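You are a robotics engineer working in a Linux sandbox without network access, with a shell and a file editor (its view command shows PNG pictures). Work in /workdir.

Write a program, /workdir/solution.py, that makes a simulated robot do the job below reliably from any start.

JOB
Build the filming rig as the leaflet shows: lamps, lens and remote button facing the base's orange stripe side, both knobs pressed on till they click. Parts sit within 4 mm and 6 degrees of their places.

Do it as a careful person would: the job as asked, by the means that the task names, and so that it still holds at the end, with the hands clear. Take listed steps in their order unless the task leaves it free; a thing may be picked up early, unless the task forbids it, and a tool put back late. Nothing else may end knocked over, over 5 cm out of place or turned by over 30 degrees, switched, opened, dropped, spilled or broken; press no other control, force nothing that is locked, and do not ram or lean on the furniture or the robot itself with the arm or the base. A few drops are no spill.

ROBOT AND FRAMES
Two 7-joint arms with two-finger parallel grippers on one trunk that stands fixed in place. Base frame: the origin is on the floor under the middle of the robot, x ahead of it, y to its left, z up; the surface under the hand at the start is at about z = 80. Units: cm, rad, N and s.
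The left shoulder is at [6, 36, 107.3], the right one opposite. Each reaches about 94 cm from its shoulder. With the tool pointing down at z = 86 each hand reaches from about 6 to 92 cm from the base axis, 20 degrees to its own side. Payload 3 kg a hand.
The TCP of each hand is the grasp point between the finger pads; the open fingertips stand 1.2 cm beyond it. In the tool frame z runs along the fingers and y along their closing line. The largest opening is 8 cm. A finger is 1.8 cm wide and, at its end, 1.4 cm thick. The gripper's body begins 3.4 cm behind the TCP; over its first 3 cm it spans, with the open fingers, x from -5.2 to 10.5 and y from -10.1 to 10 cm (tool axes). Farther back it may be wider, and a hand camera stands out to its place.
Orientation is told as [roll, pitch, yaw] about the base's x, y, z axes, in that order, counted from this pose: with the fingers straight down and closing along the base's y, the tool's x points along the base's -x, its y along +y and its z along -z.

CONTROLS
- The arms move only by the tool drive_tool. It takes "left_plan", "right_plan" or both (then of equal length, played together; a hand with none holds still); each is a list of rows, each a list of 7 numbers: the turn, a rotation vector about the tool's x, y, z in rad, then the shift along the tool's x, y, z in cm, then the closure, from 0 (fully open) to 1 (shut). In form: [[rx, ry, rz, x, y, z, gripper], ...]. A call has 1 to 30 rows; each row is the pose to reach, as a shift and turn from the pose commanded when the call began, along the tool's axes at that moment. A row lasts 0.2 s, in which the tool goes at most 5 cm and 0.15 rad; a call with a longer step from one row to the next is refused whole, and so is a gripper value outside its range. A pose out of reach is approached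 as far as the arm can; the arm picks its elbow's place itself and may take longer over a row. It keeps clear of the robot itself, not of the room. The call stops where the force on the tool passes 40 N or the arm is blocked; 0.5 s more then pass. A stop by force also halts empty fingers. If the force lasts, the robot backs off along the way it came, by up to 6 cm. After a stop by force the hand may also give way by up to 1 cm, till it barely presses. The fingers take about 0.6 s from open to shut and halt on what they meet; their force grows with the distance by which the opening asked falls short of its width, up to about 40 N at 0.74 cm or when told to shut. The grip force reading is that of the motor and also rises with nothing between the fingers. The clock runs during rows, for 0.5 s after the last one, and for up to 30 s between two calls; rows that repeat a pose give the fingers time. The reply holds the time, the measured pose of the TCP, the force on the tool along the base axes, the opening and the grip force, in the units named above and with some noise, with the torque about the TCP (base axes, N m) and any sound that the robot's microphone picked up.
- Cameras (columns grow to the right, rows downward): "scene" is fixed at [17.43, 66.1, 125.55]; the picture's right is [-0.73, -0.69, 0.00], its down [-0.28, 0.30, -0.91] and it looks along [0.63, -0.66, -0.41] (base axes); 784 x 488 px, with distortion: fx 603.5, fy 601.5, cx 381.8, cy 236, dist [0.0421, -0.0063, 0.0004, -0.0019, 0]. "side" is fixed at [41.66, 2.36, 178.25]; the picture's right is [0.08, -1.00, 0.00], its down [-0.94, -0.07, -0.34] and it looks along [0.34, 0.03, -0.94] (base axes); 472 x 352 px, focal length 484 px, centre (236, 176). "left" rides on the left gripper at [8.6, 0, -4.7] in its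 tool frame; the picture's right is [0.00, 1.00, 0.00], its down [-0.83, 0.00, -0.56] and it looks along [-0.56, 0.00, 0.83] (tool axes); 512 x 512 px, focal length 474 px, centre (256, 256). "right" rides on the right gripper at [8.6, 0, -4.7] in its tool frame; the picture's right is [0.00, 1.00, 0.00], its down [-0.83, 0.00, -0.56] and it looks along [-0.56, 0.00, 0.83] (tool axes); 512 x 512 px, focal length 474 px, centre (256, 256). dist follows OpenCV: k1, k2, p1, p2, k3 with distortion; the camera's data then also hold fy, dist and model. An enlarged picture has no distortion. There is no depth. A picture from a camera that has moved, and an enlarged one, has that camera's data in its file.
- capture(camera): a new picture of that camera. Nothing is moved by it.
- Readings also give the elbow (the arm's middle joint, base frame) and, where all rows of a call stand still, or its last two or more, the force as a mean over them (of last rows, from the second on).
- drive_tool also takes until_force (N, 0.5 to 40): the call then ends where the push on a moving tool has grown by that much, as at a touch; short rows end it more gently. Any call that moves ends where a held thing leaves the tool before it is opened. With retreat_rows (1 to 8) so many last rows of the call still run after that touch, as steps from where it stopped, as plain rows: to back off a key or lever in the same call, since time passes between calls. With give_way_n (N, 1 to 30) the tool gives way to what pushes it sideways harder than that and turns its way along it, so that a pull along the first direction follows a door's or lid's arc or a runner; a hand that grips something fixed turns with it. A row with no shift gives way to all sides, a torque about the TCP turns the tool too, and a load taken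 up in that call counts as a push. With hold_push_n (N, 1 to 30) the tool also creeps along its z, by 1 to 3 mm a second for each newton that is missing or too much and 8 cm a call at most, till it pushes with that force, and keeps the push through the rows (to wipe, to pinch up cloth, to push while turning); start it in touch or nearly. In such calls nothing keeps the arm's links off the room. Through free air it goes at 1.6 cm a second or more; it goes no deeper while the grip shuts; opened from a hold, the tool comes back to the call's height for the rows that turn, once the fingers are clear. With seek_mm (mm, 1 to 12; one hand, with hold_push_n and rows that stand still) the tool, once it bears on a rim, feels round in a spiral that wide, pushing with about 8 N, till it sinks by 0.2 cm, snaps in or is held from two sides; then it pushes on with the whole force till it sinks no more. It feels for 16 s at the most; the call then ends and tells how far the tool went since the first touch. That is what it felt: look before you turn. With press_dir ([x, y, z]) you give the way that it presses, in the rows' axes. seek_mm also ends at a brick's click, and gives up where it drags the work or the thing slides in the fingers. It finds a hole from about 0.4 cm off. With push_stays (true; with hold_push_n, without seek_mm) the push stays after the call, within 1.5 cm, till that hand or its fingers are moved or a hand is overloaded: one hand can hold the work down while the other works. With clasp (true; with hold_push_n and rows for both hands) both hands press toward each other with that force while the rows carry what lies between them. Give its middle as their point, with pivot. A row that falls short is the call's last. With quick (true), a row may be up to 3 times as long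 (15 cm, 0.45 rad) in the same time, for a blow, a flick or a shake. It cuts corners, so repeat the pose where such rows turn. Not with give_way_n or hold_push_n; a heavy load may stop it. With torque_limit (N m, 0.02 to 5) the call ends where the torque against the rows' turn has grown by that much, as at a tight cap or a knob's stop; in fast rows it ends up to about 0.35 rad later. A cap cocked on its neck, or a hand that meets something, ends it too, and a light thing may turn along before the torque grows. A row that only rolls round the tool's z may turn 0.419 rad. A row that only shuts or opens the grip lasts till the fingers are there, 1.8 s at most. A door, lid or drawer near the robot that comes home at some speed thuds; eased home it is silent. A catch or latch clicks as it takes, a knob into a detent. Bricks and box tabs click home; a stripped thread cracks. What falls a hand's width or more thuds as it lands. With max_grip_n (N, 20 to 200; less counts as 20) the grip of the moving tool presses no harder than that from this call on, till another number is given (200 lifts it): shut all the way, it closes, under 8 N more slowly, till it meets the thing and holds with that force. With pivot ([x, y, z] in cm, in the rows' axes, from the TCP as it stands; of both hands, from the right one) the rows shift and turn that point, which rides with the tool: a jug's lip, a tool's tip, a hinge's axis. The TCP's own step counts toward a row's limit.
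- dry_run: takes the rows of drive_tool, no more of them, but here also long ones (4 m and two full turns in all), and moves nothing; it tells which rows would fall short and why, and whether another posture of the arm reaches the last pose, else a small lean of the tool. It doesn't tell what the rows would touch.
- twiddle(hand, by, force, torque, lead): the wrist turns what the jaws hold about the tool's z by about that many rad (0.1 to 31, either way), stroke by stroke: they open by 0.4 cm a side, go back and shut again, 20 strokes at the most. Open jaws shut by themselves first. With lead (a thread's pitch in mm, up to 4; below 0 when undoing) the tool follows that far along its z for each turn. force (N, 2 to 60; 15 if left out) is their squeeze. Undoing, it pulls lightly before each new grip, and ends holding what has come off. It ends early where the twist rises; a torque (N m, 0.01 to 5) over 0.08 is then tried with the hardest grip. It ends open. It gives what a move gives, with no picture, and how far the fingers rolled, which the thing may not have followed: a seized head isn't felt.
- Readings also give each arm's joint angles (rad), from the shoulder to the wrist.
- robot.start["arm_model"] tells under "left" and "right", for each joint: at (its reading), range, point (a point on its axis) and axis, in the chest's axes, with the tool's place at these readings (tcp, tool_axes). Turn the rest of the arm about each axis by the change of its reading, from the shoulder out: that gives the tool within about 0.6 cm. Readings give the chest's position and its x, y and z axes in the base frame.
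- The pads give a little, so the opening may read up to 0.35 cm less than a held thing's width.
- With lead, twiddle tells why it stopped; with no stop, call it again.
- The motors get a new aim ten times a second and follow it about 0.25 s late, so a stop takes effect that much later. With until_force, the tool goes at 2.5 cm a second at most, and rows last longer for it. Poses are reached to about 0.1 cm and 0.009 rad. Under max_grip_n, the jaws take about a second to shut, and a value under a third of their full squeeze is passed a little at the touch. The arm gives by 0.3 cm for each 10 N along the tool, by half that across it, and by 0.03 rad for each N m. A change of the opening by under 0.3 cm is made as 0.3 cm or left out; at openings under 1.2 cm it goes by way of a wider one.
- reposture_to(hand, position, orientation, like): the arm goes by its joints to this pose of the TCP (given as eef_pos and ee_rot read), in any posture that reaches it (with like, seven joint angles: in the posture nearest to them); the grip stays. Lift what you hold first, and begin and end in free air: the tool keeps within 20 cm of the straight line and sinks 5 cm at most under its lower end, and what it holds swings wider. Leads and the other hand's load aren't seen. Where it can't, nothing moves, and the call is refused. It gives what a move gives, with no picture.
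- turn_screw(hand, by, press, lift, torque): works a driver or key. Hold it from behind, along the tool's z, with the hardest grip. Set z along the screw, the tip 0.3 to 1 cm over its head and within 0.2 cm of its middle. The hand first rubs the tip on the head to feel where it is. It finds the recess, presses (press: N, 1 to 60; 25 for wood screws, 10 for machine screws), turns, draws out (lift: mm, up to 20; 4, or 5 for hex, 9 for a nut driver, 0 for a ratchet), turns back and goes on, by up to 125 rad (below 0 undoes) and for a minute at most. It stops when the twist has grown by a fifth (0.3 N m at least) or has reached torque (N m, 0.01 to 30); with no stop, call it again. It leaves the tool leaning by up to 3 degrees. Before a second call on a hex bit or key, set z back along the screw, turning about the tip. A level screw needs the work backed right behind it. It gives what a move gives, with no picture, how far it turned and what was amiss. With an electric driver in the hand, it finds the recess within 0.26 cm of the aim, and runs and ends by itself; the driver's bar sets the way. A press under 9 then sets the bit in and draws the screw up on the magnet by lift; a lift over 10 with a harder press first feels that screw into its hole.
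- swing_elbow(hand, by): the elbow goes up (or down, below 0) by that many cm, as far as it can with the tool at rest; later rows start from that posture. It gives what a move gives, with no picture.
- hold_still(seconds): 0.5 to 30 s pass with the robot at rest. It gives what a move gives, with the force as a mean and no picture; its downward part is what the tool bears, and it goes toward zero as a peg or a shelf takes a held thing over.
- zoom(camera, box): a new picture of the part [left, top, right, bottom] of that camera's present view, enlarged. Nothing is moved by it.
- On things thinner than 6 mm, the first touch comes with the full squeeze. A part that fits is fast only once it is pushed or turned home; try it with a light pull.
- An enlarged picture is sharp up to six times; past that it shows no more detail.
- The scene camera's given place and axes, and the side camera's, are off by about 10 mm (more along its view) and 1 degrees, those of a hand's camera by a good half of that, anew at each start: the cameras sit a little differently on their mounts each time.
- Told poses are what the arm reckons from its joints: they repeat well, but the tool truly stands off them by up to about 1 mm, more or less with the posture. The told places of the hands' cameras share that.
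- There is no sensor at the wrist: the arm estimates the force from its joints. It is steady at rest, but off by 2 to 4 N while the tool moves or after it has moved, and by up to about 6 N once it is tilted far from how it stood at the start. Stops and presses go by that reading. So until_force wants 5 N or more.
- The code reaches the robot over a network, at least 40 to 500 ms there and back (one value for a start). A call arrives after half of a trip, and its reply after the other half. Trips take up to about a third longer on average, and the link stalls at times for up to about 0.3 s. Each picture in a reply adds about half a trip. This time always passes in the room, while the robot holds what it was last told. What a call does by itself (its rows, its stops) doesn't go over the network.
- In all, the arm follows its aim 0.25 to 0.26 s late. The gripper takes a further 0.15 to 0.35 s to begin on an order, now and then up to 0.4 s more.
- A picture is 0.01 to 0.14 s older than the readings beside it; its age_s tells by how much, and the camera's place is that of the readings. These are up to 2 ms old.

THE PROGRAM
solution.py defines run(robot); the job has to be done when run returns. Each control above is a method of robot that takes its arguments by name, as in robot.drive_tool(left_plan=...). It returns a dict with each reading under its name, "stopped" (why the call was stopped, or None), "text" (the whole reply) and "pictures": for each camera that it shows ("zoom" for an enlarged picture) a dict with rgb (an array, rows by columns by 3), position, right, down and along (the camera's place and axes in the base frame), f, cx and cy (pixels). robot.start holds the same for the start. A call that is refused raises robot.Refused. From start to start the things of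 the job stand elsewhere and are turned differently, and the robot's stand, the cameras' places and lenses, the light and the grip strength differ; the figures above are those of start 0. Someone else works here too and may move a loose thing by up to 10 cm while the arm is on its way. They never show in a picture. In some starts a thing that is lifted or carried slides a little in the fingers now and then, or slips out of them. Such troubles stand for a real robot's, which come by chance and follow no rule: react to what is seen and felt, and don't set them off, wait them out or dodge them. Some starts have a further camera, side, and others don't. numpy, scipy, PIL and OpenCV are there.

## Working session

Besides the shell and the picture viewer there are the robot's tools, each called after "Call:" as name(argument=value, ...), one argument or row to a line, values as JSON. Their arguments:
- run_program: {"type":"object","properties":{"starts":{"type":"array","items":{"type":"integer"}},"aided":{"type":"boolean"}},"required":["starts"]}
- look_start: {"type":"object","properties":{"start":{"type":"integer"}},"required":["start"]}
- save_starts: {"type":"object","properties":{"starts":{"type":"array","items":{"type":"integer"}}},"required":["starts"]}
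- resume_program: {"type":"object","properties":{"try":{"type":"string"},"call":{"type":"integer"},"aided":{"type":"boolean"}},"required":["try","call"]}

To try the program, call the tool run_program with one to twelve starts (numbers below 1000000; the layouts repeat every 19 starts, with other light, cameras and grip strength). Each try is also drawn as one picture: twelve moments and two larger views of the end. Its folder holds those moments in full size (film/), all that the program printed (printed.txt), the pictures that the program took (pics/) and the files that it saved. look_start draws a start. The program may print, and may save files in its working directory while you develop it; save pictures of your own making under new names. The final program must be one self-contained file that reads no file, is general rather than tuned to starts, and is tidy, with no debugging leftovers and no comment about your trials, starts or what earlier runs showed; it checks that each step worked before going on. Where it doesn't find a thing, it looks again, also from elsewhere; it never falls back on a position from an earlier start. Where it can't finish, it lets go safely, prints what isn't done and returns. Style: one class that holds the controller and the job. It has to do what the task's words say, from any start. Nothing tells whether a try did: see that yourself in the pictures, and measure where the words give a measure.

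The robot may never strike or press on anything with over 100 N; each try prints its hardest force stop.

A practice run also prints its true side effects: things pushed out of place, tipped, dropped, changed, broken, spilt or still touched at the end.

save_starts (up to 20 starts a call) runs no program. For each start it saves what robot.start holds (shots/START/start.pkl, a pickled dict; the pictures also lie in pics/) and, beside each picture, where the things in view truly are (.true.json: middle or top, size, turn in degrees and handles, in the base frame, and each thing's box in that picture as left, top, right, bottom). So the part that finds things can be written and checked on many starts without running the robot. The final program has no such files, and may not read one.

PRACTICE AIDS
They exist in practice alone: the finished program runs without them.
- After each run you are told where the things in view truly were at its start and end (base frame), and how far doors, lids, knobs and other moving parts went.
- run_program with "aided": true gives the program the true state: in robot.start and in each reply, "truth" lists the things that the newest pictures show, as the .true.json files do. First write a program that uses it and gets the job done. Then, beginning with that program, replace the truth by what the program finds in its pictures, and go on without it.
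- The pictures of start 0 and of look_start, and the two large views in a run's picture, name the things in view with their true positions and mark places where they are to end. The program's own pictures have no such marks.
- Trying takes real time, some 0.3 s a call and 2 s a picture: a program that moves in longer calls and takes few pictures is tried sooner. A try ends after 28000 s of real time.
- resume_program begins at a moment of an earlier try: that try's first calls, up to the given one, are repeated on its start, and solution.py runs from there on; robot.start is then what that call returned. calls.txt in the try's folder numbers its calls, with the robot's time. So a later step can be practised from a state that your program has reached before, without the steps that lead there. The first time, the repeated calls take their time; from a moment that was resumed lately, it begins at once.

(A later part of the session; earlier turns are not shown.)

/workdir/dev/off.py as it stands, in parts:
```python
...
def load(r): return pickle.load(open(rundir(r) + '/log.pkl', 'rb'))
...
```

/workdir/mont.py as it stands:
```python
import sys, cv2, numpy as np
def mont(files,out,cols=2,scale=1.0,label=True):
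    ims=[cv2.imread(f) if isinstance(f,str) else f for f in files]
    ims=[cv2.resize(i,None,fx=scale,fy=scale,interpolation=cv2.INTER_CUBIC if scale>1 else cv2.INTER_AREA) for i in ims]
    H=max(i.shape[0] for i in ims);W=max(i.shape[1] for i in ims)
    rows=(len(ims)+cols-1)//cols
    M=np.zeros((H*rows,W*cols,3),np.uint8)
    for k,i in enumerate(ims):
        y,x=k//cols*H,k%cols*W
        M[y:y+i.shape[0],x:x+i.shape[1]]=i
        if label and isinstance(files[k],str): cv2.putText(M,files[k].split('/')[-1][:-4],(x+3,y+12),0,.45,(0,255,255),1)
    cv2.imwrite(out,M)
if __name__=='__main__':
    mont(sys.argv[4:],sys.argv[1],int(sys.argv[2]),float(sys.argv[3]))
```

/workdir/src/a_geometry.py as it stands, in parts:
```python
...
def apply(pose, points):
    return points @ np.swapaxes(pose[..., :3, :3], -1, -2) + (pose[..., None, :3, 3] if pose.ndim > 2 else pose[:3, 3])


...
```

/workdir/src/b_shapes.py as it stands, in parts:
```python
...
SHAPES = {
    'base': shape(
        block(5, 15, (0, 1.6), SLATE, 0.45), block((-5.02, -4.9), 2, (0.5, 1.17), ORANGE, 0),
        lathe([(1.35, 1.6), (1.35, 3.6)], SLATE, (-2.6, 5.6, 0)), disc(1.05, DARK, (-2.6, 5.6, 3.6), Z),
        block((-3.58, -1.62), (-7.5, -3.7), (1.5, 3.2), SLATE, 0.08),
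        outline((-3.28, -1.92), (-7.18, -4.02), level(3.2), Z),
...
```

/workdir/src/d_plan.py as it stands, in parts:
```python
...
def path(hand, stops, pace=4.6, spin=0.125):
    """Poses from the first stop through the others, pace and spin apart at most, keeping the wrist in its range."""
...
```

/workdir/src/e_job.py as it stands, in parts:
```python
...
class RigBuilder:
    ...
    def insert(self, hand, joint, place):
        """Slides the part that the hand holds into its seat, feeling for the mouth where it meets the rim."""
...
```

Call:
run_program(
  starts=[3,13,14,18],
)

```text
start 3: the program ran to its end; ended at 694 s after 295 calls; force stops 0; side effects: none; picture: runs/010_start3/film.png
truly, at the start (base frame, cm): rig base middle [67.3, 5.0, 82.5], turned -90.0 degrees; long post middle [57.3, 25.5, 86.4], turned -90.0 degrees; long post middle [69.3, 25.5, 86.4], turned -90.0 degrees; short post middle [63.3, 25.5, 84.4], turned -90.0 degrees; lamp head middle [58.0, 34.0, 84.0], turned -90.0 degrees; battery pack middle [56.8, -25.0, 83.1], turned -90.0 degrees; orange filter middle [72.0, -16.5, 84.8], turned -90.0 degrees; lamp head middle [68.0, 34.0, 84.0], turned -90.0 degrees; battery pack middle [56.8, -31.0, 83.1], turned -90.0 degrees; blue filter middle [65.5, -16.5, 84.8], turned -90.0 degrees; camera cradle middle [76.8, 36.0, 82.2], turned -90.0 degrees; pocket camera middle [64.9, -28.0, 82.8], turned -90.0 degrees; stick microphone middle [75.3, 25.5, 84.5], turned -90.0 degrees; microphone windshield middle [73.8, -28.0, 82.6], turned -90.0 degrees; shutter remote middle [58.8, -16.5, 83.5], turned -90.0 degrees; lamp knob middle [57.3, 41.0, 81.2], turned -90.0 degrees
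truly, at the end (base frame, cm): rig base middle [67.3, 5.0, 82.5], turned -90.0 degrees; long post middle [69.2, -6.0, 87.6], turned -90.0 degrees; long post middle [69.2, 16.0, 87.6], turned -90.0 degrees; short post middle [69.1, 5.0, 85.6], turned 180.0 degrees; lamp head middle [70.0, 16.0, 94.4], turned -90.0 degrees; battery pack middle [71.7, -6.1, 93.8], turned -90.0 degrees; orange filter middle [56.9, 3.8, 84.4], turned -91.0 degrees; lamp head middle [70.1, -6.1, 94.4], turned -90.0 degrees; battery pack middle [71.5, 15.9, 93.8], turned -90.0 degrees; blue filter middle [65.6, -16.5, 84.8], turned -90.0 degrees; camera cradle middle [69.1, 5.0, 89.0], turned -91.0 degrees; pocket camera middle [68.8, 5.0, 91.9], turned -91.0 degrees; stick microphone middle [64.7, 10.6, 85.7], turned -82.0 degrees; microphone windshield middle [64.7, 10.6, 88.7], turned 15.0 degrees; shutter remote middle [64.7, -0.6, 84.7], turned -90.0 degrees; lamp knob middle [57.3, 41.0, 81.2], turned -90.0 degrees
Setback: no grasp brings the orange filter to its place.
Stopped: the lamp is not to be found.
Not done: camera, right lamp, left lamp, right battery, left battery, orange filter, blue filter, right knob, left knob.
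time 693.4 done 7

start 13: the program ran to its end; ended at 371 s after 145 calls; force stops 0; side effects: wind cap is still touched; picture: runs/010_start13/film.png
truly, at the start (base frame, cm): rig base middle [77.3, 5.0, 82.5], turned -90.0 degrees; long post middle [67.3, 25.5, 86.4], turned -90.0 degrees; long post middle [79.3, 25.5, 86.4], turned -90.0 degrees; short post middle [73.3, 25.5, 84.4], turned -90.0 degrees; lamp head middle [68.0, 34.0, 84.0], turned -90.0 degrees; battery pack middle [66.8, -25.0, 83.1], turned -90.0 degrees; orange filter middle [82.0, -16.5, 84.8], turned -90.0 degrees; lamp head middle [78.0, 34.0, 84.0], turned -90.0 degrees; battery pack middle [66.8, -31.0, 83.1], turned -90.0 degrees; blue filter middle [75.5, -16.5, 84.8], turned -90.0 degrees; camera cradle middle [86.8, 36.0, 82.2], turned -90.0 degrees; pocket camera middle [74.9, -28.0, 82.8], turned -90.0 degrees; stick microphone middle [85.3, 25.5, 84.5], turned -90.0 degrees; microphone windshield middle [83.8, -28.0, 82.6], turned -90.0 degrees; shutter remote middle [68.8, -16.5, 83.5], turned -90.0 degrees; lamp knob middle [67.3, 41.0, 81.2], turned -90.0 degrees
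truly, at the end (base frame, cm): rig base middle [76.9, 4.8, 82.5], turned -89.0 degrees; long post middle [67.3, 25.5, 86.4], turned -90.0 degrees; long post middle [79.3, 25.5, 86.4], turned -90.0 degrees; short post middle [73.3, 25.5, 84.4], turned -90.0 degrees; lamp head middle [68.0, 34.0, 84.0], turned -90.0 degrees; battery pack middle [66.8, -25.0, 83.1], turned -90.0 degrees; orange filter middle [82.0, -16.5, 84.8], turned -90.0 degrees; lamp head middle [78.0, 34.0, 84.0], turned -90.0 degrees; battery pack middle [66.8, -31.0, 83.1], turned -90.0 degrees; blue filter middle [75.5, -16.5, 84.8], turned -90.0 degrees; camera cradle middle [86.8, 36.0, 82.2], turned -90.0 degrees; pocket camera middle [74.9, -28.0, 82.8], turned -90.0 degrees; stick microphone middle [71.5, 12.3, 83.5], turned -111.0 degrees; microphone windshield middle [14.1, -8.9, 6.2], turned -40.0 degrees; shutter remote middle [74.5, -0.8, 84.7], turned -89.0 degrees; lamp knob middle [67.3, 41.0, 81.2], turned -90.0 degrees
Setback: the windshield does not go into its seat.
Setback: the windshield does not go into its seat.
Stopped: the windshield is not to be found.
Not done: windshield, right post, short post, left post, cradle, camera, right lamp, left lamp, right battery, left battery, orange filter, blue filter, right knob, left knob.
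time 370.9 done 2

start 14: the program ran to its end; ended at 963 s after 360 calls; force stops 0; side effects: none; picture: runs/010_start14/film.png
truly, at the start (base frame, cm): rig base middle [72.3, 0.0, 82.5], turned -90.0 degrees; long post middle [62.3, 20.5, 86.4], turned -90.0 degrees; long post middle [74.3, 20.5, 86.4], turned -90.0 degrees; short post middle [68.3, 20.5, 84.4], turned -90.0 degrees; lamp head middle [63.0, 29.0, 84.0], turned -90.0 degrees; battery pack middle [61.8, -30.0, 83.1], turned -90.0 degrees; orange filter middle [77.0, -21.5, 84.8], turned -90.0 degrees; lamp head middle [73.0, 29.0, 84.0], turned -90.0 degrees; battery pack middle [50.6, -28.4, 82.6], turned -73.0 degrees; blue filter middle [70.5, -21.5, 84.8], turned -90.0 degrees; camera cradle middle [81.8, 31.0, 82.2], turned -90.0 degrees; pocket camera middle [69.9, -33.0, 82.8], turned -90.0 degrees; stick microphone middle [80.3, 20.5, 84.5], turned -90.0 degrees; microphone windshield middle [78.8, -33.0, 82.6], turned -90.0 degrees; shutter remote middle [63.8, -21.5, 83.5], turned -90.0 degrees; lamp knob middle [62.3, 36.0, 81.2], turned -90.0 degrees
truly, at the end (base frame, cm): rig base middle [72.3, 0.0, 82.5], turned -90.0 degrees; long post middle [74.1, -11.0, 87.6], turned 180.0 degrees; long post middle [74.1, 11.0, 87.6], turned -90.0 degrees; short post middle [74.1, 0.0, 85.6], turned 180.0 degrees; lamp head middle [74.7, -11.0, 94.4], turned -90.0 degrees; battery pack middle [61.8, -30.0, 83.1], turned -90.0 degrees; orange filter middle [77.0, -21.5, 84.8], turned -90.0 degrees; lamp head middle [74.8, 11.0, 94.4], turned -90.0 degrees; battery pack middle [50.6, -28.4, 82.6], turned -73.0 degrees; blue filter middle [70.5, -21.5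, 84.8], turned -90.0 degrees; camera cradle middle [74.1, 0.0, 89.0], turned -91.0 degrees; pocket camera middle [73.7, 0.0, 91.9], turned -91.0 degrees; stick microphone middle [69.7, 5.6, 85.7], turned -92.0 degrees; microphone windshield middle [69.7, 5.6, 88.7], turned 19.0 degrees; shutter remote middle [61.8, -0.1, 83.1], turned -90.0 degrees; lamp knob middle [62.3, 36.0, 81.2], turned -90.0 degrees
Setback: the lamp does not seem to be in its seat.
Setback: the fingers missed the long post.
Setback: no grasp brings the windshield to its place.
Setback: the remote or the base is not where it was.
Setback: no grasp brings the microphone to its place.
Stopped: the short post is not to be found.
Not done: microphone, remote, windshield, right post, short post, left post, cradle, camera, right lamp, left lamp, right battery, left battery, orange filter, blue filter, right knob, left knob.
time 963.4 done 0

start 18: the program ran to its end; ended at 692 s after 279 calls; force stops 0; side effects: none; picture: runs/010_start18/film.png
truly, at the start (base frame, cm): rig base middle [67.3, 0.0, 82.5], turned -90.0 degrees; long post middle [57.3, 20.5, 86.4], turned -90.0 degrees; long post middle [69.3, 20.5, 86.4], turned -90.0 degrees; short post middle [63.3, 20.5, 84.4], turned -90.0 degrees; lamp head middle [58.0, 29.0, 84.0], turned -90.0 degrees; battery pack middle [56.8, -30.0, 83.1], turned -90.0 degrees; orange filter middle [72.0, -21.5, 84.8], turned -90.0 degrees; lamp head middle [68.0, 29.0, 84.0], turned -90.0 degrees; battery pack middle [40.5, -21.5, 82.6], turned 16.0 degrees; blue filter middle [65.5, -21.5, 84.8], turned -90.0 degrees; camera cradle middle [76.8, 31.0, 82.2], turned -90.0 degrees; pocket camera middle [64.9, -33.0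, 82.8], turned -90.0 degrees; stick microphone middle [75.3, 20.5, 84.5], turned -90.0 degrees; microphone windshield middle [73.8, -33.0, 82.6], turned -90.0 degrees; shutter remote middle [58.8, -21.5, 83.5], turned -90.0 degrees; lamp knob middle [48.6, 36.9, 80.9], turned 82.0 degrees
truly, at the end (base frame, cm): rig base middle [67.3, 0.0, 82.5], turned -90.0 degrees; long post middle [69.2, -11.0, 87.6], turned 180.0 degrees; long post middle [69.2, 11.0, 87.6], turned -90.0 degrees; short post middle [69.1, 0.0, 85.6], turned -180.0 degrees; lamp head middle [70.1, -11.0, 94.4], turned -90.0 degrees; battery pack middle [71.6, -11.0, 93.8], turned -90.0 degrees; orange filter middle [60.5, -0.7, 81.7], turned -90.0 degrees; lamp head middle [70.0, 10.9, 94.4], turned -90.0 degrees; battery pack middle [71.4, 10.9, 93.8], turned 90.0 degrees; blue filter middle [65.6, -21.5, 84.8], turned -90.0 degrees; camera cradle middle [69.1, 0.0, 89.0], turned -89.0 degrees; pocket camera middle [68.8, 0.0, 91.9], turned -89.0 degrees; stick microphone middle [64.7, 5.6, 85.7], turned -107.0 degrees; microphone windshield middle [64.6, 5.6, 88.7], turned -71.0 degrees; shutter remote middle [64.7, -5.6, 84.7], turned -90.0 degrees; lamp knob middle [48.6, 36.9, 80.9], turned 82.0 degrees
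Setback: no grasp brings the orange filter to its place.
Stopped: the cradle is not to be found.
Not done: right post, left post, cradle, camera, right lamp, left lamp, right battery, left battery, orange filter, blue filter, right knob, left knob.
time 691.4 done 4
```

```bash
cd /workdir; grep -n -E "PLAN|DONE|EXC|FOUND|INSPECT|survey" runs/010_start3/trace.txt | cut -c1-230; echo; awk '/PLAN orange/{f=1} f' runs/010_start3/trace.txt | cut -c1-200 | head -150
```

```text
27:[  51.2 c26] survey cpu 80 floor 80.446 mat [66.54   4.992 80.445] eyes [-0.544  0.41   0.381 -0.001 -0.007  0.008] [ 0.642 -0.009 -1.505  0.001  0.004  0.003]
48:[  84.3 c28] PLAN microphone left cost 0.7 w1.8  [0.  0.  5.9] [5. 6.] -38 8.1 -> [4. 6.] -30 14.1 cpu 0.3
72:[ 109.2 c42] DONE microphone [-0.05  0.02  0.03] [-0.2  0.1  0. ] abs [64.74 10.63 85.81] [-0.1  0.1 -0. ]
74:[ 113.9 c44] PLAN remote right cost 1.2 w3  [0.  0.  4.2] [-0. -1.] -1 24.6 -> [ 0. -0.] 0 12.1 cpu 0.2
98:[ 137.5 c58] DONE remote [0.08 0.04 0.01] [ 0.1 -0.5 -0. ] abs [64.77 -0.63 84.72] [ 0.  -0.5 -0.1]
99:[ 137.5 c59] PLAN windshield right cost 0.7 w3.4  [0.  0.  2.3] [-0. -0.] -16 12.2 -> [-0.  0.] 90 5.6 cpu 0.1
125:[ 167.7 c73] DONE windshield [ 0.05  0.1  -0.13] [-0.   0.2  0. ] abs [64.81 10.51 88.61] [-0.   0.2 -0. ]
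127:[ 173.0 c75] PLAN right post left cost 0.6 w1.58  [0.  0.  9.3] [-0.  0.] 0 28.1 -> [ 0. -0.] 0 4.6 cpu 0.5
151:[ 198.4 c89] DONE right post [-0.03 -0.01  0.02] [ 0.2 -0.1 -0.7] abs [69.08 -6.03 87.65] [ 0.2 -0.3 -0.7]
152:[ 198.4 c90] PLAN short post left cost 1.0 w1.58  [0.  0.  5.9] [-0. -7.] -2 24.8 -> [-7. -0.] -90 11.5 cpu 0.4
176:[ 226.4 c104] DONE short post [-0.01 -0.02 -0.03] [-0.   0.6 -0.9] abs [69.18  4.87 85.55] [ 0.1  0.6 -1. ]
177:[ 226.4 c105] PLAN left post left cost 0.5 w1.58  [0.  0.  9.3] [-0.  0.] 2 16.3 -> [0. 0.] 0 14.2 cpu 0.2
201:[ 252.3 c119] DONE left post [-0.01  0.04 -0.04] [ 0.   0.2 -0.4] abs [69.13 16.04 87.64] [ 0.   0.1 -0.6]
202:[ 252.3 c120] PLAN cradle left cost 0.9 w6.2  [0. 0. 3.] [0. 7.] 0 7.1 -> [0. 8.] -1 7.6 cpu 0.5
228:[ 280.4 c134] DONE cradle [ 0.04 -0.   -0.01] [-0.4 -0.1 -0.1] abs [69.17  5.01 89.03] [ 0.   0.2 -1.1]
230:[ 285.2 c136] PLAN camera right cost 1.3 w5.38  [0.  0.  3.4] [-0.  0.] 0 20.7 -> [0. 0.] -1 5.0 cpu 0.2
256:[ 310.6 c150] DONE camera [ 0.03  0.01 -0.02] [-0.   0.4 -0.1] abs [68.86  4.96 91.83] [-0.1  0.6 -1.1]
258:[ 315.7 c152] PLAN right lamp left cost 0.6 w5.6  [0. 0. 5.] [0. 0.] 0 19.3 -> [ 0. -0.] -1 4.2 cpu 0.5
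287:[ 342.2 c166] DONE right lamp [ 0.04 -0.09 -0.  ] [0.  0.5 0.1] abs [69.76 -6.06 94.46] [-0.   0.2 -0.7]
288:[ 342.2 c167] PLAN left lamp left cost 0.5 w5.6  [0. 0. 5.] [0. 0.] 0 29.3 -> [0. 0.] 0 13.7 cpu 0.2
319:[ 370.8 c181] DONE left lamp [ 0.04 -0.08  0.03] [ 0.1  0.  -0.2] abs [69.83 16.03 94.43] [-0.   0.1 -0.9]
320:[ 370.8 c182] PLAN right battery left cost 3.8 w1.6 STATION [47.  5. 80.] [0.  0.  4.2] [-7. -0.] -90 3.0 -> [-5. -5.] -45 31.9 cpu 1.8
340:[ 402.5 c197] PLAN right battery right cost 1.2 w3.8  [0.7 0.  4.3] [0. 0.] 45 22.2 -> [0. 0.] -1 7.6 cpu 0.7
367:[ 430.2 c211] DONE right battery [-0.07 -0.    0.18] [ 0.1  0.5 -0.1] abs [71.47 -6.13 94.01] [ 0.   2.7 -0.7]
368:[ 430.2 c212] PLAN left battery right cost 3.6 w3.8 STATION [57.  5. 80.] [0.35 0.   4.3 ] [0. 0.] 0 29.2 -> [ 0. -0.] 0 14.9 cpu 1.8
388:[ 460.6 c227] PLAN left battery left cost 1.3 w3.8  [-0.7  0.   4.3] [-0.  0.] 0 20.3 -> [-0.  0.] -1 10.9 cpu 0.4
416:[ 487.6 c241] DONE left battery [ 0.1  -0.06  0.08] [-0.2 -0.3 -0.2] abs [71.38 15.92 93.96] [-0.2  0.9 -1.2]
418:[ 493.4 c243] PLAN orange filter right cost 3.4 w0.3  [0.  0.  7.9] [32. -1.] 91 14.3 -> [29.  0.] 89 2.5 cpu 1.2
446:[ 521.7 c258] EXC in plan RuntimeError('no grasp brings the orange filter to its place')
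447:[ 521.7 c258] EXC in advance RuntimeError('no grasp brings the orange filter to its place')
498:[ 536.7 c264] INSPECTED open ['camera', 'right lamp', 'left lamp'] lost ['lamp', 'lamp', 'battery', 'battery']
530:[ 660.1 c294] EXC in find_again LookupError('the lamp is not to be found')
531:[ 660.1 c294] EXC in advance LookupError('the lamp is not to be found')

[ 493.4 c243] PLAN orange filter right cost 3.4 w0.3  [0.  0.  7.9] [32. -1.] 91 14.3 -> [29.  0.] 89 2.5 cpu 1.2
[ 493.4 c244] drive r 17  [71.93, -20.02, 94.54] F [0.4, -0.5, -2.1] w 1.57 
[ 498.0 c245] picture 66
[ 498.0 c245]   obs orange filter q0.91 s0.73 d[-0.39  0.01 -0.01] [ 0.3  4.7 -0.1] sd[0.02 0.2  0.07]
[ 498.0 c246] drive r 2  [72.41, -17.71, 90.84] F [0.2, -1.0, -2.5] w 1.57 
[ 500.2 c247] drive r 6 {'until_force': 10} [72.3, -16.35, 88.72] F [-0.3, -1.3, -0.6] w 1.57 
[ 502.4 c248] drive r 1  [72.3, -16.38, 88.74] F [-0.6, -1.3, -0.6] w 0.22 
[ 503.6 c249] drive r 2  [72.53, -16.39, 91.19] F [0.9, -0.3, -1.4] w 0.22 
[ 504.9 c249] < take True
[ 504.9 c250] drive r 15  [61.2, 10.29, 111.46] F [-1.6, -0.7, -1.6] w 0.22 
[ 508.8 c251] picture 67
[ 508.8 c251]   obs orange filter q0.94 s0.82 d[0.02 0.03 0.01] [ 0.2 -0.1  0. ] sd[0.03 0.08 0.05]
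[ 508.8 c251]   obs base q0.83 s0.14 d[ 0.08 -0.2  -0.1 ] [-0. -0. -0.] sd[0.03 0.03 0.06]
[ 508.8 c251]   obs lamp q0.48 s0.93 d[ 0.03 -0.08 -0.09] [ 1.6 -0.2 -0. ] sd[0.02 0.03 0.04]
[ 508.8 c251]   obs lamp q0.49 s0.93 d[ 0.02 -0.09  0.03] [ 3.2 -0.9 -0.5] sd[0.04 0.07 0.1 ]
[ 508.8 c251] < insert False
[ 508.8 c252] drive r 7  [56.96, 6.4, 91.7] F [-0.2, -0.8, -1.6] w 0.22 
[ 513.5 c253] picture 68
[ 513.5 c253]   obs orange filter q0.97 s0.82 d[-0.01  0.01 -0.02] [0.  0.1 0. ] sd[0.03 0.08 0.06]
[ 513.5 c254] drive r 1  [56.99, 6.43, 90.24] F [-0.2, -0.4, -1.6] w 0.22 
[ 515.6 c255] drive r 8 {'until_force': 6} [57.03, 6.41, 88.61] F [-0.9, -0.5, -0.2] w 0.22 stopped in row 8 (right hand): the force on the tool changed by as muc
[ 518.1 c256] drive r 1  [57.02, 6.41, 88.61] F [-0.9, -0.5, -0.4] w 1.51 
[ 519.6 c257] drive r 6  [57.05, 4.63, 95.31] F [-0.6, -1.4, -1.3] w 1.51 
[ 521.7 c258] picture 69
[ 521.7 c258]   obs orange filter q0.50 s1.00 d[ 0.02 -0.01 -0.  ] [ 0.1 -0.6  0.1] sd[0.01 0.14 0.15]
[ 521.7 c258]   obs orange filter q0.71 s1.00 d[ 0.03 -0.57 -0.17] [13.5 -0.6  0.5] sd[0.01 0.19 0.43]
[ 521.7 c258] < stand 
[ 521.7 c258] < set_down 
[ 521.7 c258] EXC in plan RuntimeError('no grasp brings the orange filter to its place')
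[ 521.7 c258] EXC in advance RuntimeError('no grasp brings the orange filter to its place')
[ 521.7 c259] drive r 9 {'until_force': 20} [57.09, 3.53, 99.18] F [-1.6, -0.5, -2.8] w 1.51 
[ 525.5 c260] drive r 18  [58.6, 15.37, 110.42] F [-0.8, -0.8, -1.0] w 7.99 
[ 530.0 c261] drive r 5  [58.89, 17.33, 112.3] F [0.0, -0.2, -2.5] w 7.99 
[ 531.9 c262] picture 70
[ 531.9 c263] drive r 16  [60.0, -8.5, 112.29] F [-0.2, -0.4, -1.7] w 7.99 
[ 536.7 c264] picture 71
[ 536.7 c264]   obs base q0.74 s0.64 d[ 0.09 -0.02 -0.08] [-0.  0.  0.] sd[0.02 0.02 0.04]
[ 536.7 c264]   obs base q0.71 s0.63 d[-0.01 -0.06 -0.12] [ 0. -0. -0.] sd[0.02 0.02 0.05]
[ 536.7 c264]   obs microphone None
[ 536.7 c264]   obs microphone None
[ 536.7 c264]   obs remote q0.85 s0.75 d[-0.02  0.02 -0.04] [-0.7  0.6 -0.4] sd[0.05 0.07 0.1 ]
[ 536.7 c264]   obs remote q0.77 s0.75 d[-0.07 -0.01 -0.05] [ 1.  -0.3  0.7] sd[0.05 0.07 0.1 ]
[ 536.7 c264]   obs windshield q0.98 s1.00 d[-0.03 -0.08  0.06] [-0.2  0.6  0.1] sd[0.04 0.04 0.08]
[ 536.7 c264]   obs windshield q0.77 s1.00 d[-0.09 -0.04 -0.09] [ 0.9  0.4 -0.3] sd[0.04 0.06 0.07]
[ 536.7 c264]   obs long post q0.46 s0.31 d[ 0.11  0.03 -0.01] [-0.6  1.2  0. ] sd[0.08 0.09 0.13]
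[ 536.7 c264]   obs long post q0.48 s0.31 d[ 0.12  0.05 -0.02] [-0.4  1.1  0.2] sd[0.15 0.26 1.  ]
[ 536.7 c264]   obs long post q0.44 s0.21 d[ 0.01 -0.02 -0.  ] [ 0.6  0.4 -0.2] sd[0.1  0.08 0.16]
[ 536.7 c264]   obs long post q0.44 s0.21 d[-0.01 -0.01  0.  ] [ 0.8  0.5 -0.8] sd[0.25 0.17 1.  ]
[ 536.7 c264]   obs short post q0.44 s0.16 d[ 0.05  0.03 -0.01] [-0.4  0.4  0.1] sd[0.08 0.08 0.11]
[ 536.7 c264]   obs short post q0.44 s0.14 d[ 0.02  0.02 -0.01] [-0.8  0.8 -0. ] sd[0.21 0.22 1.  ]
[ 536.7 c264]   obs short post q0.40 s0.18 d[ 0.02 -0.02 -0.  ] [ 0.  -0.  -0.1] sd[0.08 0.09 0.13]
[ 536.7 c264]   obs short post q0.42 s0.18 d[ 0.04 -0.03 -0.  ] [-0.2 -0.3 -0.4] sd[0.2  0.23 1.  ]
[ 536.7 c264]   obs long post q0.50 s0.17 d[-0.03 -0.02  0.  ] [ 0.4 -0.3  0.2] sd[0.11 0.07 0.14]
[ 536.7 c264]   obs long post q0.51 s0.17 d[-0.07 -0.04 -0.  ] [-0.2 -0.3  1. ] sd[0.26 0.15 1.  ]
[ 536.7 c264]   obs long post q0.54 s0.25 d[ 0.07 -0.03 -0.01] [0.8 1.1 0.6] sd[0.09 0.1  0.16]
[ 536.7 c264]   obs long post q0.55 s0.26 d[ 0.07 -0.07 -0.02] [1.2 0.6 1.7] sd[0.17 0.27 1.  ]
[ 536.7 c264]   obs cradle q0.19 s0.51 d[ 0.04  0.1  -0.07] [-1.3  0.3 -0.3] sd[0.06 0.07 0.08]
[ 536.7 c264]   obs cradle q0.42 s0.67 d[-0.2  -0.24 -0.72] [-2.6 -6.9  0.2] sd[0.18 0.19 0.37]
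[ 536.7 c264]   obs cradle q0.20 s0.54 d[-0.02 -0.15 -0.16] [ 2.5 -0.7  0.3] sd[0.06 0.07 0.08]
[ 536.7 c264]   obs cradle q0.29 s0.67 d[-0.43  0.09 -1.22] [-2.6 -3.3 -0.9] sd[0.15 0.24 0.37]
[ 536.7 c264]   obs camera q0.24 s0.91 d[-0.09 -0.08  0.03] [ 0.3 -0.8  0.6] sd[0.07 0.06 0.08]
[ 536.7 c264]   obs camera q0.54 s0.91 d[-0.09  0.13 -1.8 ] [ 2.5 -1.6  0.7] sd[0.11 0.12 0.18]
[ 536.7 c264]   obs camera q0.17 s0.98 d[-0.08  0.08  0.1 ] [-0.6 -1.9  0.6] sd[0.08 0.07 0.09]
[ 536.7 c264]   obs camera q0.21 s0.92 d[-0.02  0.15 -0.59] [14.3 -6.5 -5.3] sd[0.11 0.15 0.25]
[ 536.7 c264]   obs lamp q0.20 s0.90 d[-0.01 -0.01 -0.02] [ 0.1 -0.4  0.2] sd[0.04 0.07 0.07]
[ 536.7 c264]   obs lamp q0.34 s0.95 d[-0.32  0.18 -1.51] [-7.9 -4.1  2.4] sd[0.08 0.16 0.14]
[ 536.7 c264]   obs lamp q0.16 s1.00 d[ 0.09 -0.14 -0.03] [ 0.8 -0.3  0.9] sd[0.06 0.04 0.07]
[ 536.7 c264]   obs lamp q0.32 s0.91 d[ 0.19  0.49 -2.75] [ 1.6 -2.3 -3.4] sd[0.08 0.05 0.13]
[ 536.7 c264]   obs lamp q0.12 s0.95 d[-0.03  0.05 -0.12] [-2.7 -0.8  1. ] sd[0.05 0.03 0.07]
[ 536.7 c264]   obs lamp q0.25 s0.95 d[-0.22  0.26 -3.42] [-0.6  0.8 17.9] sd[0.1  0.07 0.17]
[ 536.7 c264]   obs lamp q0.19 s0.82 d[-0.2   0.07 -0.03] [-1.7 -2.3  0.3] sd[0.04 0.07 0.07]
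[ 536.7 c264]   obs lamp q0.27 s0.93 d[-0.36 -0.01 -2.18] [ 7.  -4.2 -1.6] sd[0.08 0.18 0.15]
[ 536.7 c264]   obs battery q0.09 s0.70 d[ 0.15  0.09 -0.16] [-0.5  0.6 -0.6] sd[0.08 0.09 0.11]
[ 536.7 c264]   obs battery q0.35 s0.41 d[ 0.08  0.27 -2.27] [ 0.9 -0.6  0.1] sd[0.19 0.23 0.26]
[ 536.7 c264]   obs battery q0.14 s0.59 d[0.03 0.02 0.04] [-0.3  1.   0.5] sd[0.1  0.09 0.13]
[ 536.7 c264]   obs battery q0.32 s0.54 d[-0.06 -0.31 -1.47] [ 6.4 -3.1  1.9] sd[0.27 0.11 0.41]
[ 536.7 c264]   obs battery q0.10 s0.64 d[-0.01 -0.02  0.02] [ 0.2 -0.7  0.1] sd[0.1  0.09 0.12]
[ 536.7 c264]   obs battery q0.33 s0.62 d[-0.07  0.29 -2.41] [-5.9  1.1 -0.9] sd[0.25 0.19 0.26]
[ 536.7 c264]   obs battery q0.09 s0.74 d[ 0.07 -0.03 -0.03] [ 0.  -0.1  0.5] sd[0.08 0.1  0.11]
[ 536.7 c264]   obs battery q0.38 s0.55 d[ 0.04 -0.29 -2.56] [-4.1  0.5 -1. ] sd[0.17 0.23 0.25]
[ 536.7 c264] INSPECTED open ['camera', 'right lamp', 'left lamp'] lost ['lamp', 'lamp', 'battery', 'battery']
[ 536.7 c264] < recover 
[ 536.7 c265] drive r 10  [40.16, -44.87, 114.09] F [-1.8, -0.3, -1.9] w 7.99 
[ 548.0 c266] drive l 9  [58.61, 24.78, 108.89] F [0.8, 0.0, 0.3] w 7.97 
[ 550.8 c267] picture 72
[ 550.8 c268] drive l 12  [57.29, 8.03, 108.96] F [0.0, 1.7, 0.4] w 7.97 
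[ 554.9 c269] picture 73
[ 554.9 c270] drive l 11  [53.69, 12.13, 108.88] F [0.9, -1.5, 1.4] w 7.97 
[ 570.7 c271] picture 74
[ 570.7 c272] drive l 11  [53.88, -2.47, 108.94] F [0.9, 0.3, 0.6] w 7.97 
[ 574.5 c273] picture 75
[ 574.5 c274] drive l 12  [53.62, 40.19, 108.97] F [-0.6, 0.7, -0.3] w 7.97 
[ 587.5 c275] picture 76
[ 587.5 c276] drive l 11  [53.87, 25.48, 108.92] F [-0.2, 0.6, 1.5] w 7.97 
[ 591.5 c277] picture 77
[ 591.5 c278] drive l 11  [31.75, 12.07, 108.97] F [0.8, -0.3, 1.2] w 7.97 
[ 604.1 c279] picture 78
[ 604.1 c280] drive l 11  [31.95, -2.58, 108.97] F [1.9, 0.4, -0.5] w 7.97 
[ 608.0 c281] picture 79
[ 608.0 c282] drive l 12  [31.57, 40.09, 108.87] F [-0.3, -0.8, 0.4] w 7.97 
[ 620.9 c283] picture 80
[ 620.9 c284] drive l 11  [31.87, 25.45, 108.93] F [1.3, 1.3, 0.6] w 7.97 
[ 624.9 c285] picture 81
[ 624.9 c286] drive l 5  [39.89, 45.04, 113.97] F [-0.8, -0.4, 0.3] w 7.97 
[ 636.4 c287] drive r 7  [54.98, -29.55, 107.49] F [-1.0, -0.1, -1.0] w 7.99 
[ 639.5 c288] picture 82
[ 639.5 c289] drive r 11  [55.04, -16.11, 107.45] F [-0.6, -1.2, -2.0] w 7.99 
[ 643.3 c290] picture 83
[ 643.3 c291] drive r 11  [32.87, -29.57, 107.44] F [-0.8, -1.0, -0.6] w 7.99 
[ 656.2 c292] picture 84
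[ 656.2 c293] drive r 11  [32.99, -16.15, 107.5] F [-0.3, -1.4, -2.3] w 7.99 
[ 660.1 c294] picture 85
[ 660.1 c294] EXC in find_again LookupError('the lamp is not to be found')
[ 660.1 c294] EXC in advance LookupError('the lamp is not to be found')
[ 660.1 c295] drive r 9  [40.0, -45.04, 114.07] F [-2.0, -0.5, -0.6] w 7.99 
```

```bash
cd /workdir; python3 dev/off.py 010_start3 "67 69 70 71" v/a.png 1.5 2
```

```text
(no output)
```

View /workdir/v/a.png

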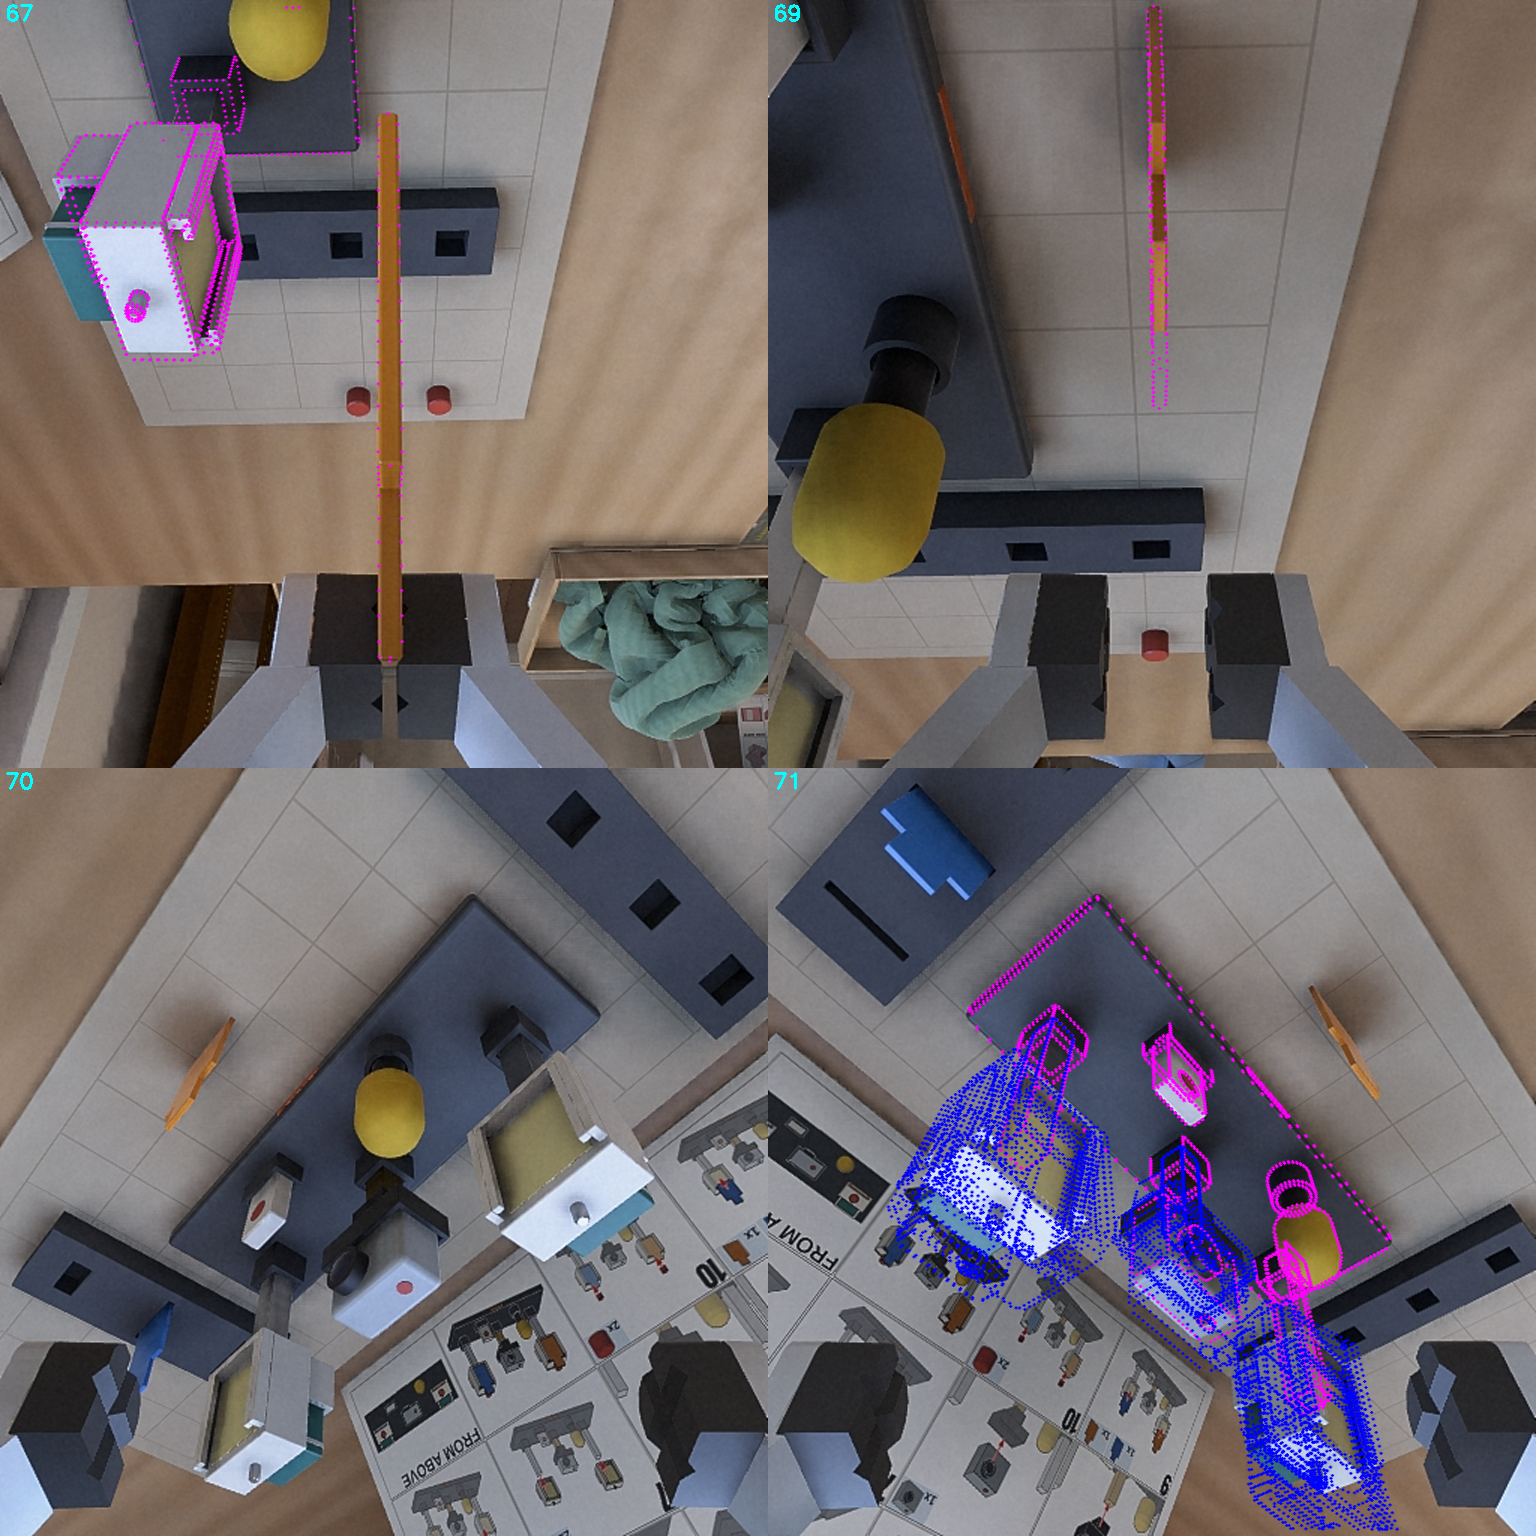

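```bash
cd /workdir; cat > /tmp/x.py <<'EOF'
import sys; sys.path.insert(0,'/workdir/dev')
from off import *
L=load('010_start3')
for i in (60,63,65,66,67,68,69,70,71):
    e=L['log'][i]
    print(i,e['cam'],[(t['step'][:7],apply(t['pose'],SHAPES[t['kind']].middle).round(2).tolist()) for t in e['state']['things'] if t['step'] in('left post','left lamp','cradle','right lamp')], L['log'][i]['state']['things'][0]['pose'][:3,3])
for f in L['log'][71]['fits']:
    print(f['kind'], apply(f['prior'],SHAPES[f['kind']].middle).round(2), None if f['pose'] is None else apply(f['pose'],SHAPES[f['kind']].middle).round(2), f['q'])
EOF
python3 /tmp/x.py
```

```text
60 right [('left po', [69.13, 16.05, 87.64]), ('cradle', [69.15, 4.96, 89.04]), ('left la', [69.83, 15.97, 94.48]), ('right l', [70.04, -6.11, 94.41])] [67.338  4.952 80.563]
63 left [('left po', [69.13, 16.05, 87.64]), ('cradle', [69.15, 4.96, 89.04]), ('left la', [69.83, 15.97, 94.48]), ('right l', [70.04, -6.11, 94.41])] [67.338  4.952 80.563]
65 left [('left po', [69.13, 16.1, 87.65]), ('cradle', [69.14, 5.0, 89.06]), ('left la', [69.82, 16.03, 94.49]), ('right l', [70.01, -6.08, 94.43])] [67.331  4.995 80.569]
66 right [('left po', [69.13, 16.1, 87.65]), ('cradle', [69.14, 5.0, 89.06]), ('left la', [69.85, 16.0, 94.57]), ('right l', [70.01, -6.08, 94.43])] [67.331  4.995 80.569]
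67 right [('left po', [69.13, 16.1, 87.65]), ('cradle', [69.14, 5.0, 89.06]), ('left la', [69.85, 16.0, 94.57]), ('right l', [70.01, -6.08, 94.43])] [67.331  4.995 80.569]
68 right [('left po', [69.13, 16.1, 87.65]), ('cradle', [69.14, 5.0, 89.06]), ('left la', [69.82, 15.81, 94.87]), ('right l', [70.01, -6.08, 94.43])] [67.331  4.995 80.569]
69 right [('left po', [69.13, 16.1, 87.65]), ('cradle', [69.14, 5.0, 89.06]), ('left la', [69.82, 15.81, 94.87]), ('right l', [70.01, -6.08, 94.43])] [67.331  4.995 80.569]
70 right [('left po', [69.13, 16.1, 87.65]), ('cradle', [69.14, 5.0, 89.06]), ('left la', [69.82, 15.81, 94.87]), ('right l', [70.01, -6.08, 94.43])] [67.331  4.995 80.569]
71 right [('left po', [69.13, 16.1, 87.65]), ('cradle', [69.14, 5.0, 89.06]), ('left la', [69.82, 15.81, 94.87]), ('right l', [70.01, -6.08, 94.43])] [67.331  4.995 80.569]
base [67.31  4.99 82.57] [67.4   4.97 82.49] 0.7388513369465063
base [67.4   4.97 82.5 ] [67.39  4.92 82.38] 0.7060784186935591
microphone [64.77 10.59 85.74] None None
microphone [64.77 10.59 85.74] None None
remote [64.86 -0.7  84.64] [64.87 -0.66 84.6 ] 0.8483302449112784
remote [64.87 -0.66 84.7 ] [64.79 -0.72 84.65] 0.7682145520550235
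windshield [64.82 10.69 88.61] [64.81 10.62 88.66] 0.9843595254431808
windshield [64.81 10.62 88.74] [64.74 10.55 88.66] 0.768451186552445
long post [69.1  -6.16 87.61] [69.33 -6.07 87.61] 0.46018024295126386
long post [69.1  -6.16 87.61] [69.33 -6.07 87.6 ] 0.48415963116734995
long post [69.33 -6.07 87.81] [69.38 -6.15 87.81] 0.4397893395481664
long post [69.33 -6.07 87.81] [69.37 -6.16 87.81] 0.44355251642403964
short post [69.16  4.94 85.52] [69.23  4.99 85.51] 0.4425584814641629
short post [69.16  4.94 85.52] [69.23  5.01 85.51] 0.4368954606470804
short post [69.23  4.99 85.64] [69.26  4.97 85.64] 0.4018638048145819
short post [69.23  4.99 85.64] [69.26  4.97 85.64] 0.41538315146759436
long post [69.18 16.14 87.56] [69.13 16.09 87.56] 0.496458418808268
long post [69.18 16.14 87.56] [69.08 16.12 87.56] 0.5092588626435332
long post [69.13 16.09 87.77] [69.31 15.98 87.76] 0.5429054558949267
long post [69.13 16.09 87.77] [69.26 15.9  87.74] 0.5490891135551481
cradle [69.31  4.97 90.04] [69.36  5.12 89.97] 0.1897603409186223
cradle [69.31  4.97 90.04] [68.87  4.83 89.31] 0.42140135876970697
cradle [69.31  4.97 90.04] [69.26  4.73 89.89] 0.20023304891933885
cradle [69.31  4.97 90.04] [68.77  5.15 88.82] 0.2862778821193382
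camera [69.03  5.01 93.36] [68.91  4.92 93.39] 0.23598742993169217
camera [69.03  5.01 93.36] [68.87  5.03 91.55] 0.5410116175268583
camera [68.92  4.99 92.57] [68.72  5.11 92.66] 0.16564725023078097
camera [68.92  4.99 92.57] [68.44  4.27 91.78] 0.21395228295588728
lamp [70.44 -6.27 96.31] [70.4  -6.28 96.3 ] 0.19509572995840568
lamp [70.44 -6.27 96.31] [69.82 -5.5  94.8 ] 0.33803569622722046
lamp [70.44 -6.27 96.31] [70.51 -6.45 96.28] 0.15674082740960382
lamp [70.44 -6.27 96.31] [70.46 -5.93 93.58] 0.3207506805446904
lamp [70.01 15.48 96.91] [69.92 15.76 96.8 ] 0.12289886047070056
lamp [70.01 15.48 96.91] [69.89 15.99 93.48] 0.2544334602896641
lamp [70.01 15.48 96.91] [69.62 15.7  96.9 ] 0.18567365438367703
lamp [70.01 15.48 96.91] [69.29 14.87 94.7 ] 0.26971939471939455
battery [71.67 -6.29 95.8 ] [71.85 -6.18 95.64] 0.08981196727503121
battery [71.67 -6.29 95.8 ] [71.72 -6.07 93.53] 0.34920331362697205
battery [71.67 -6.29 95.8 ] [71.75 -6.25 95.84] 0.1415951930222282
battery [71.67 -6.29 95.8 ] [71.45 -6.94 94.32] 0.3217528932461901
battery [71.21 15.43 96.1 ] [71.16 15.4  96.12] 0.1045492354386083
battery [71.21 15.43 96.1 ] [71.21 16.07 93.68] 0.33154044771227315
battery [71.21 15.43 96.1 ] [71.27 15.4  96.07] 0.08842589371977586
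battery [71.21 15.43 96.1 ] [71.28 15.38 93.54] 0.3762067612548571
```

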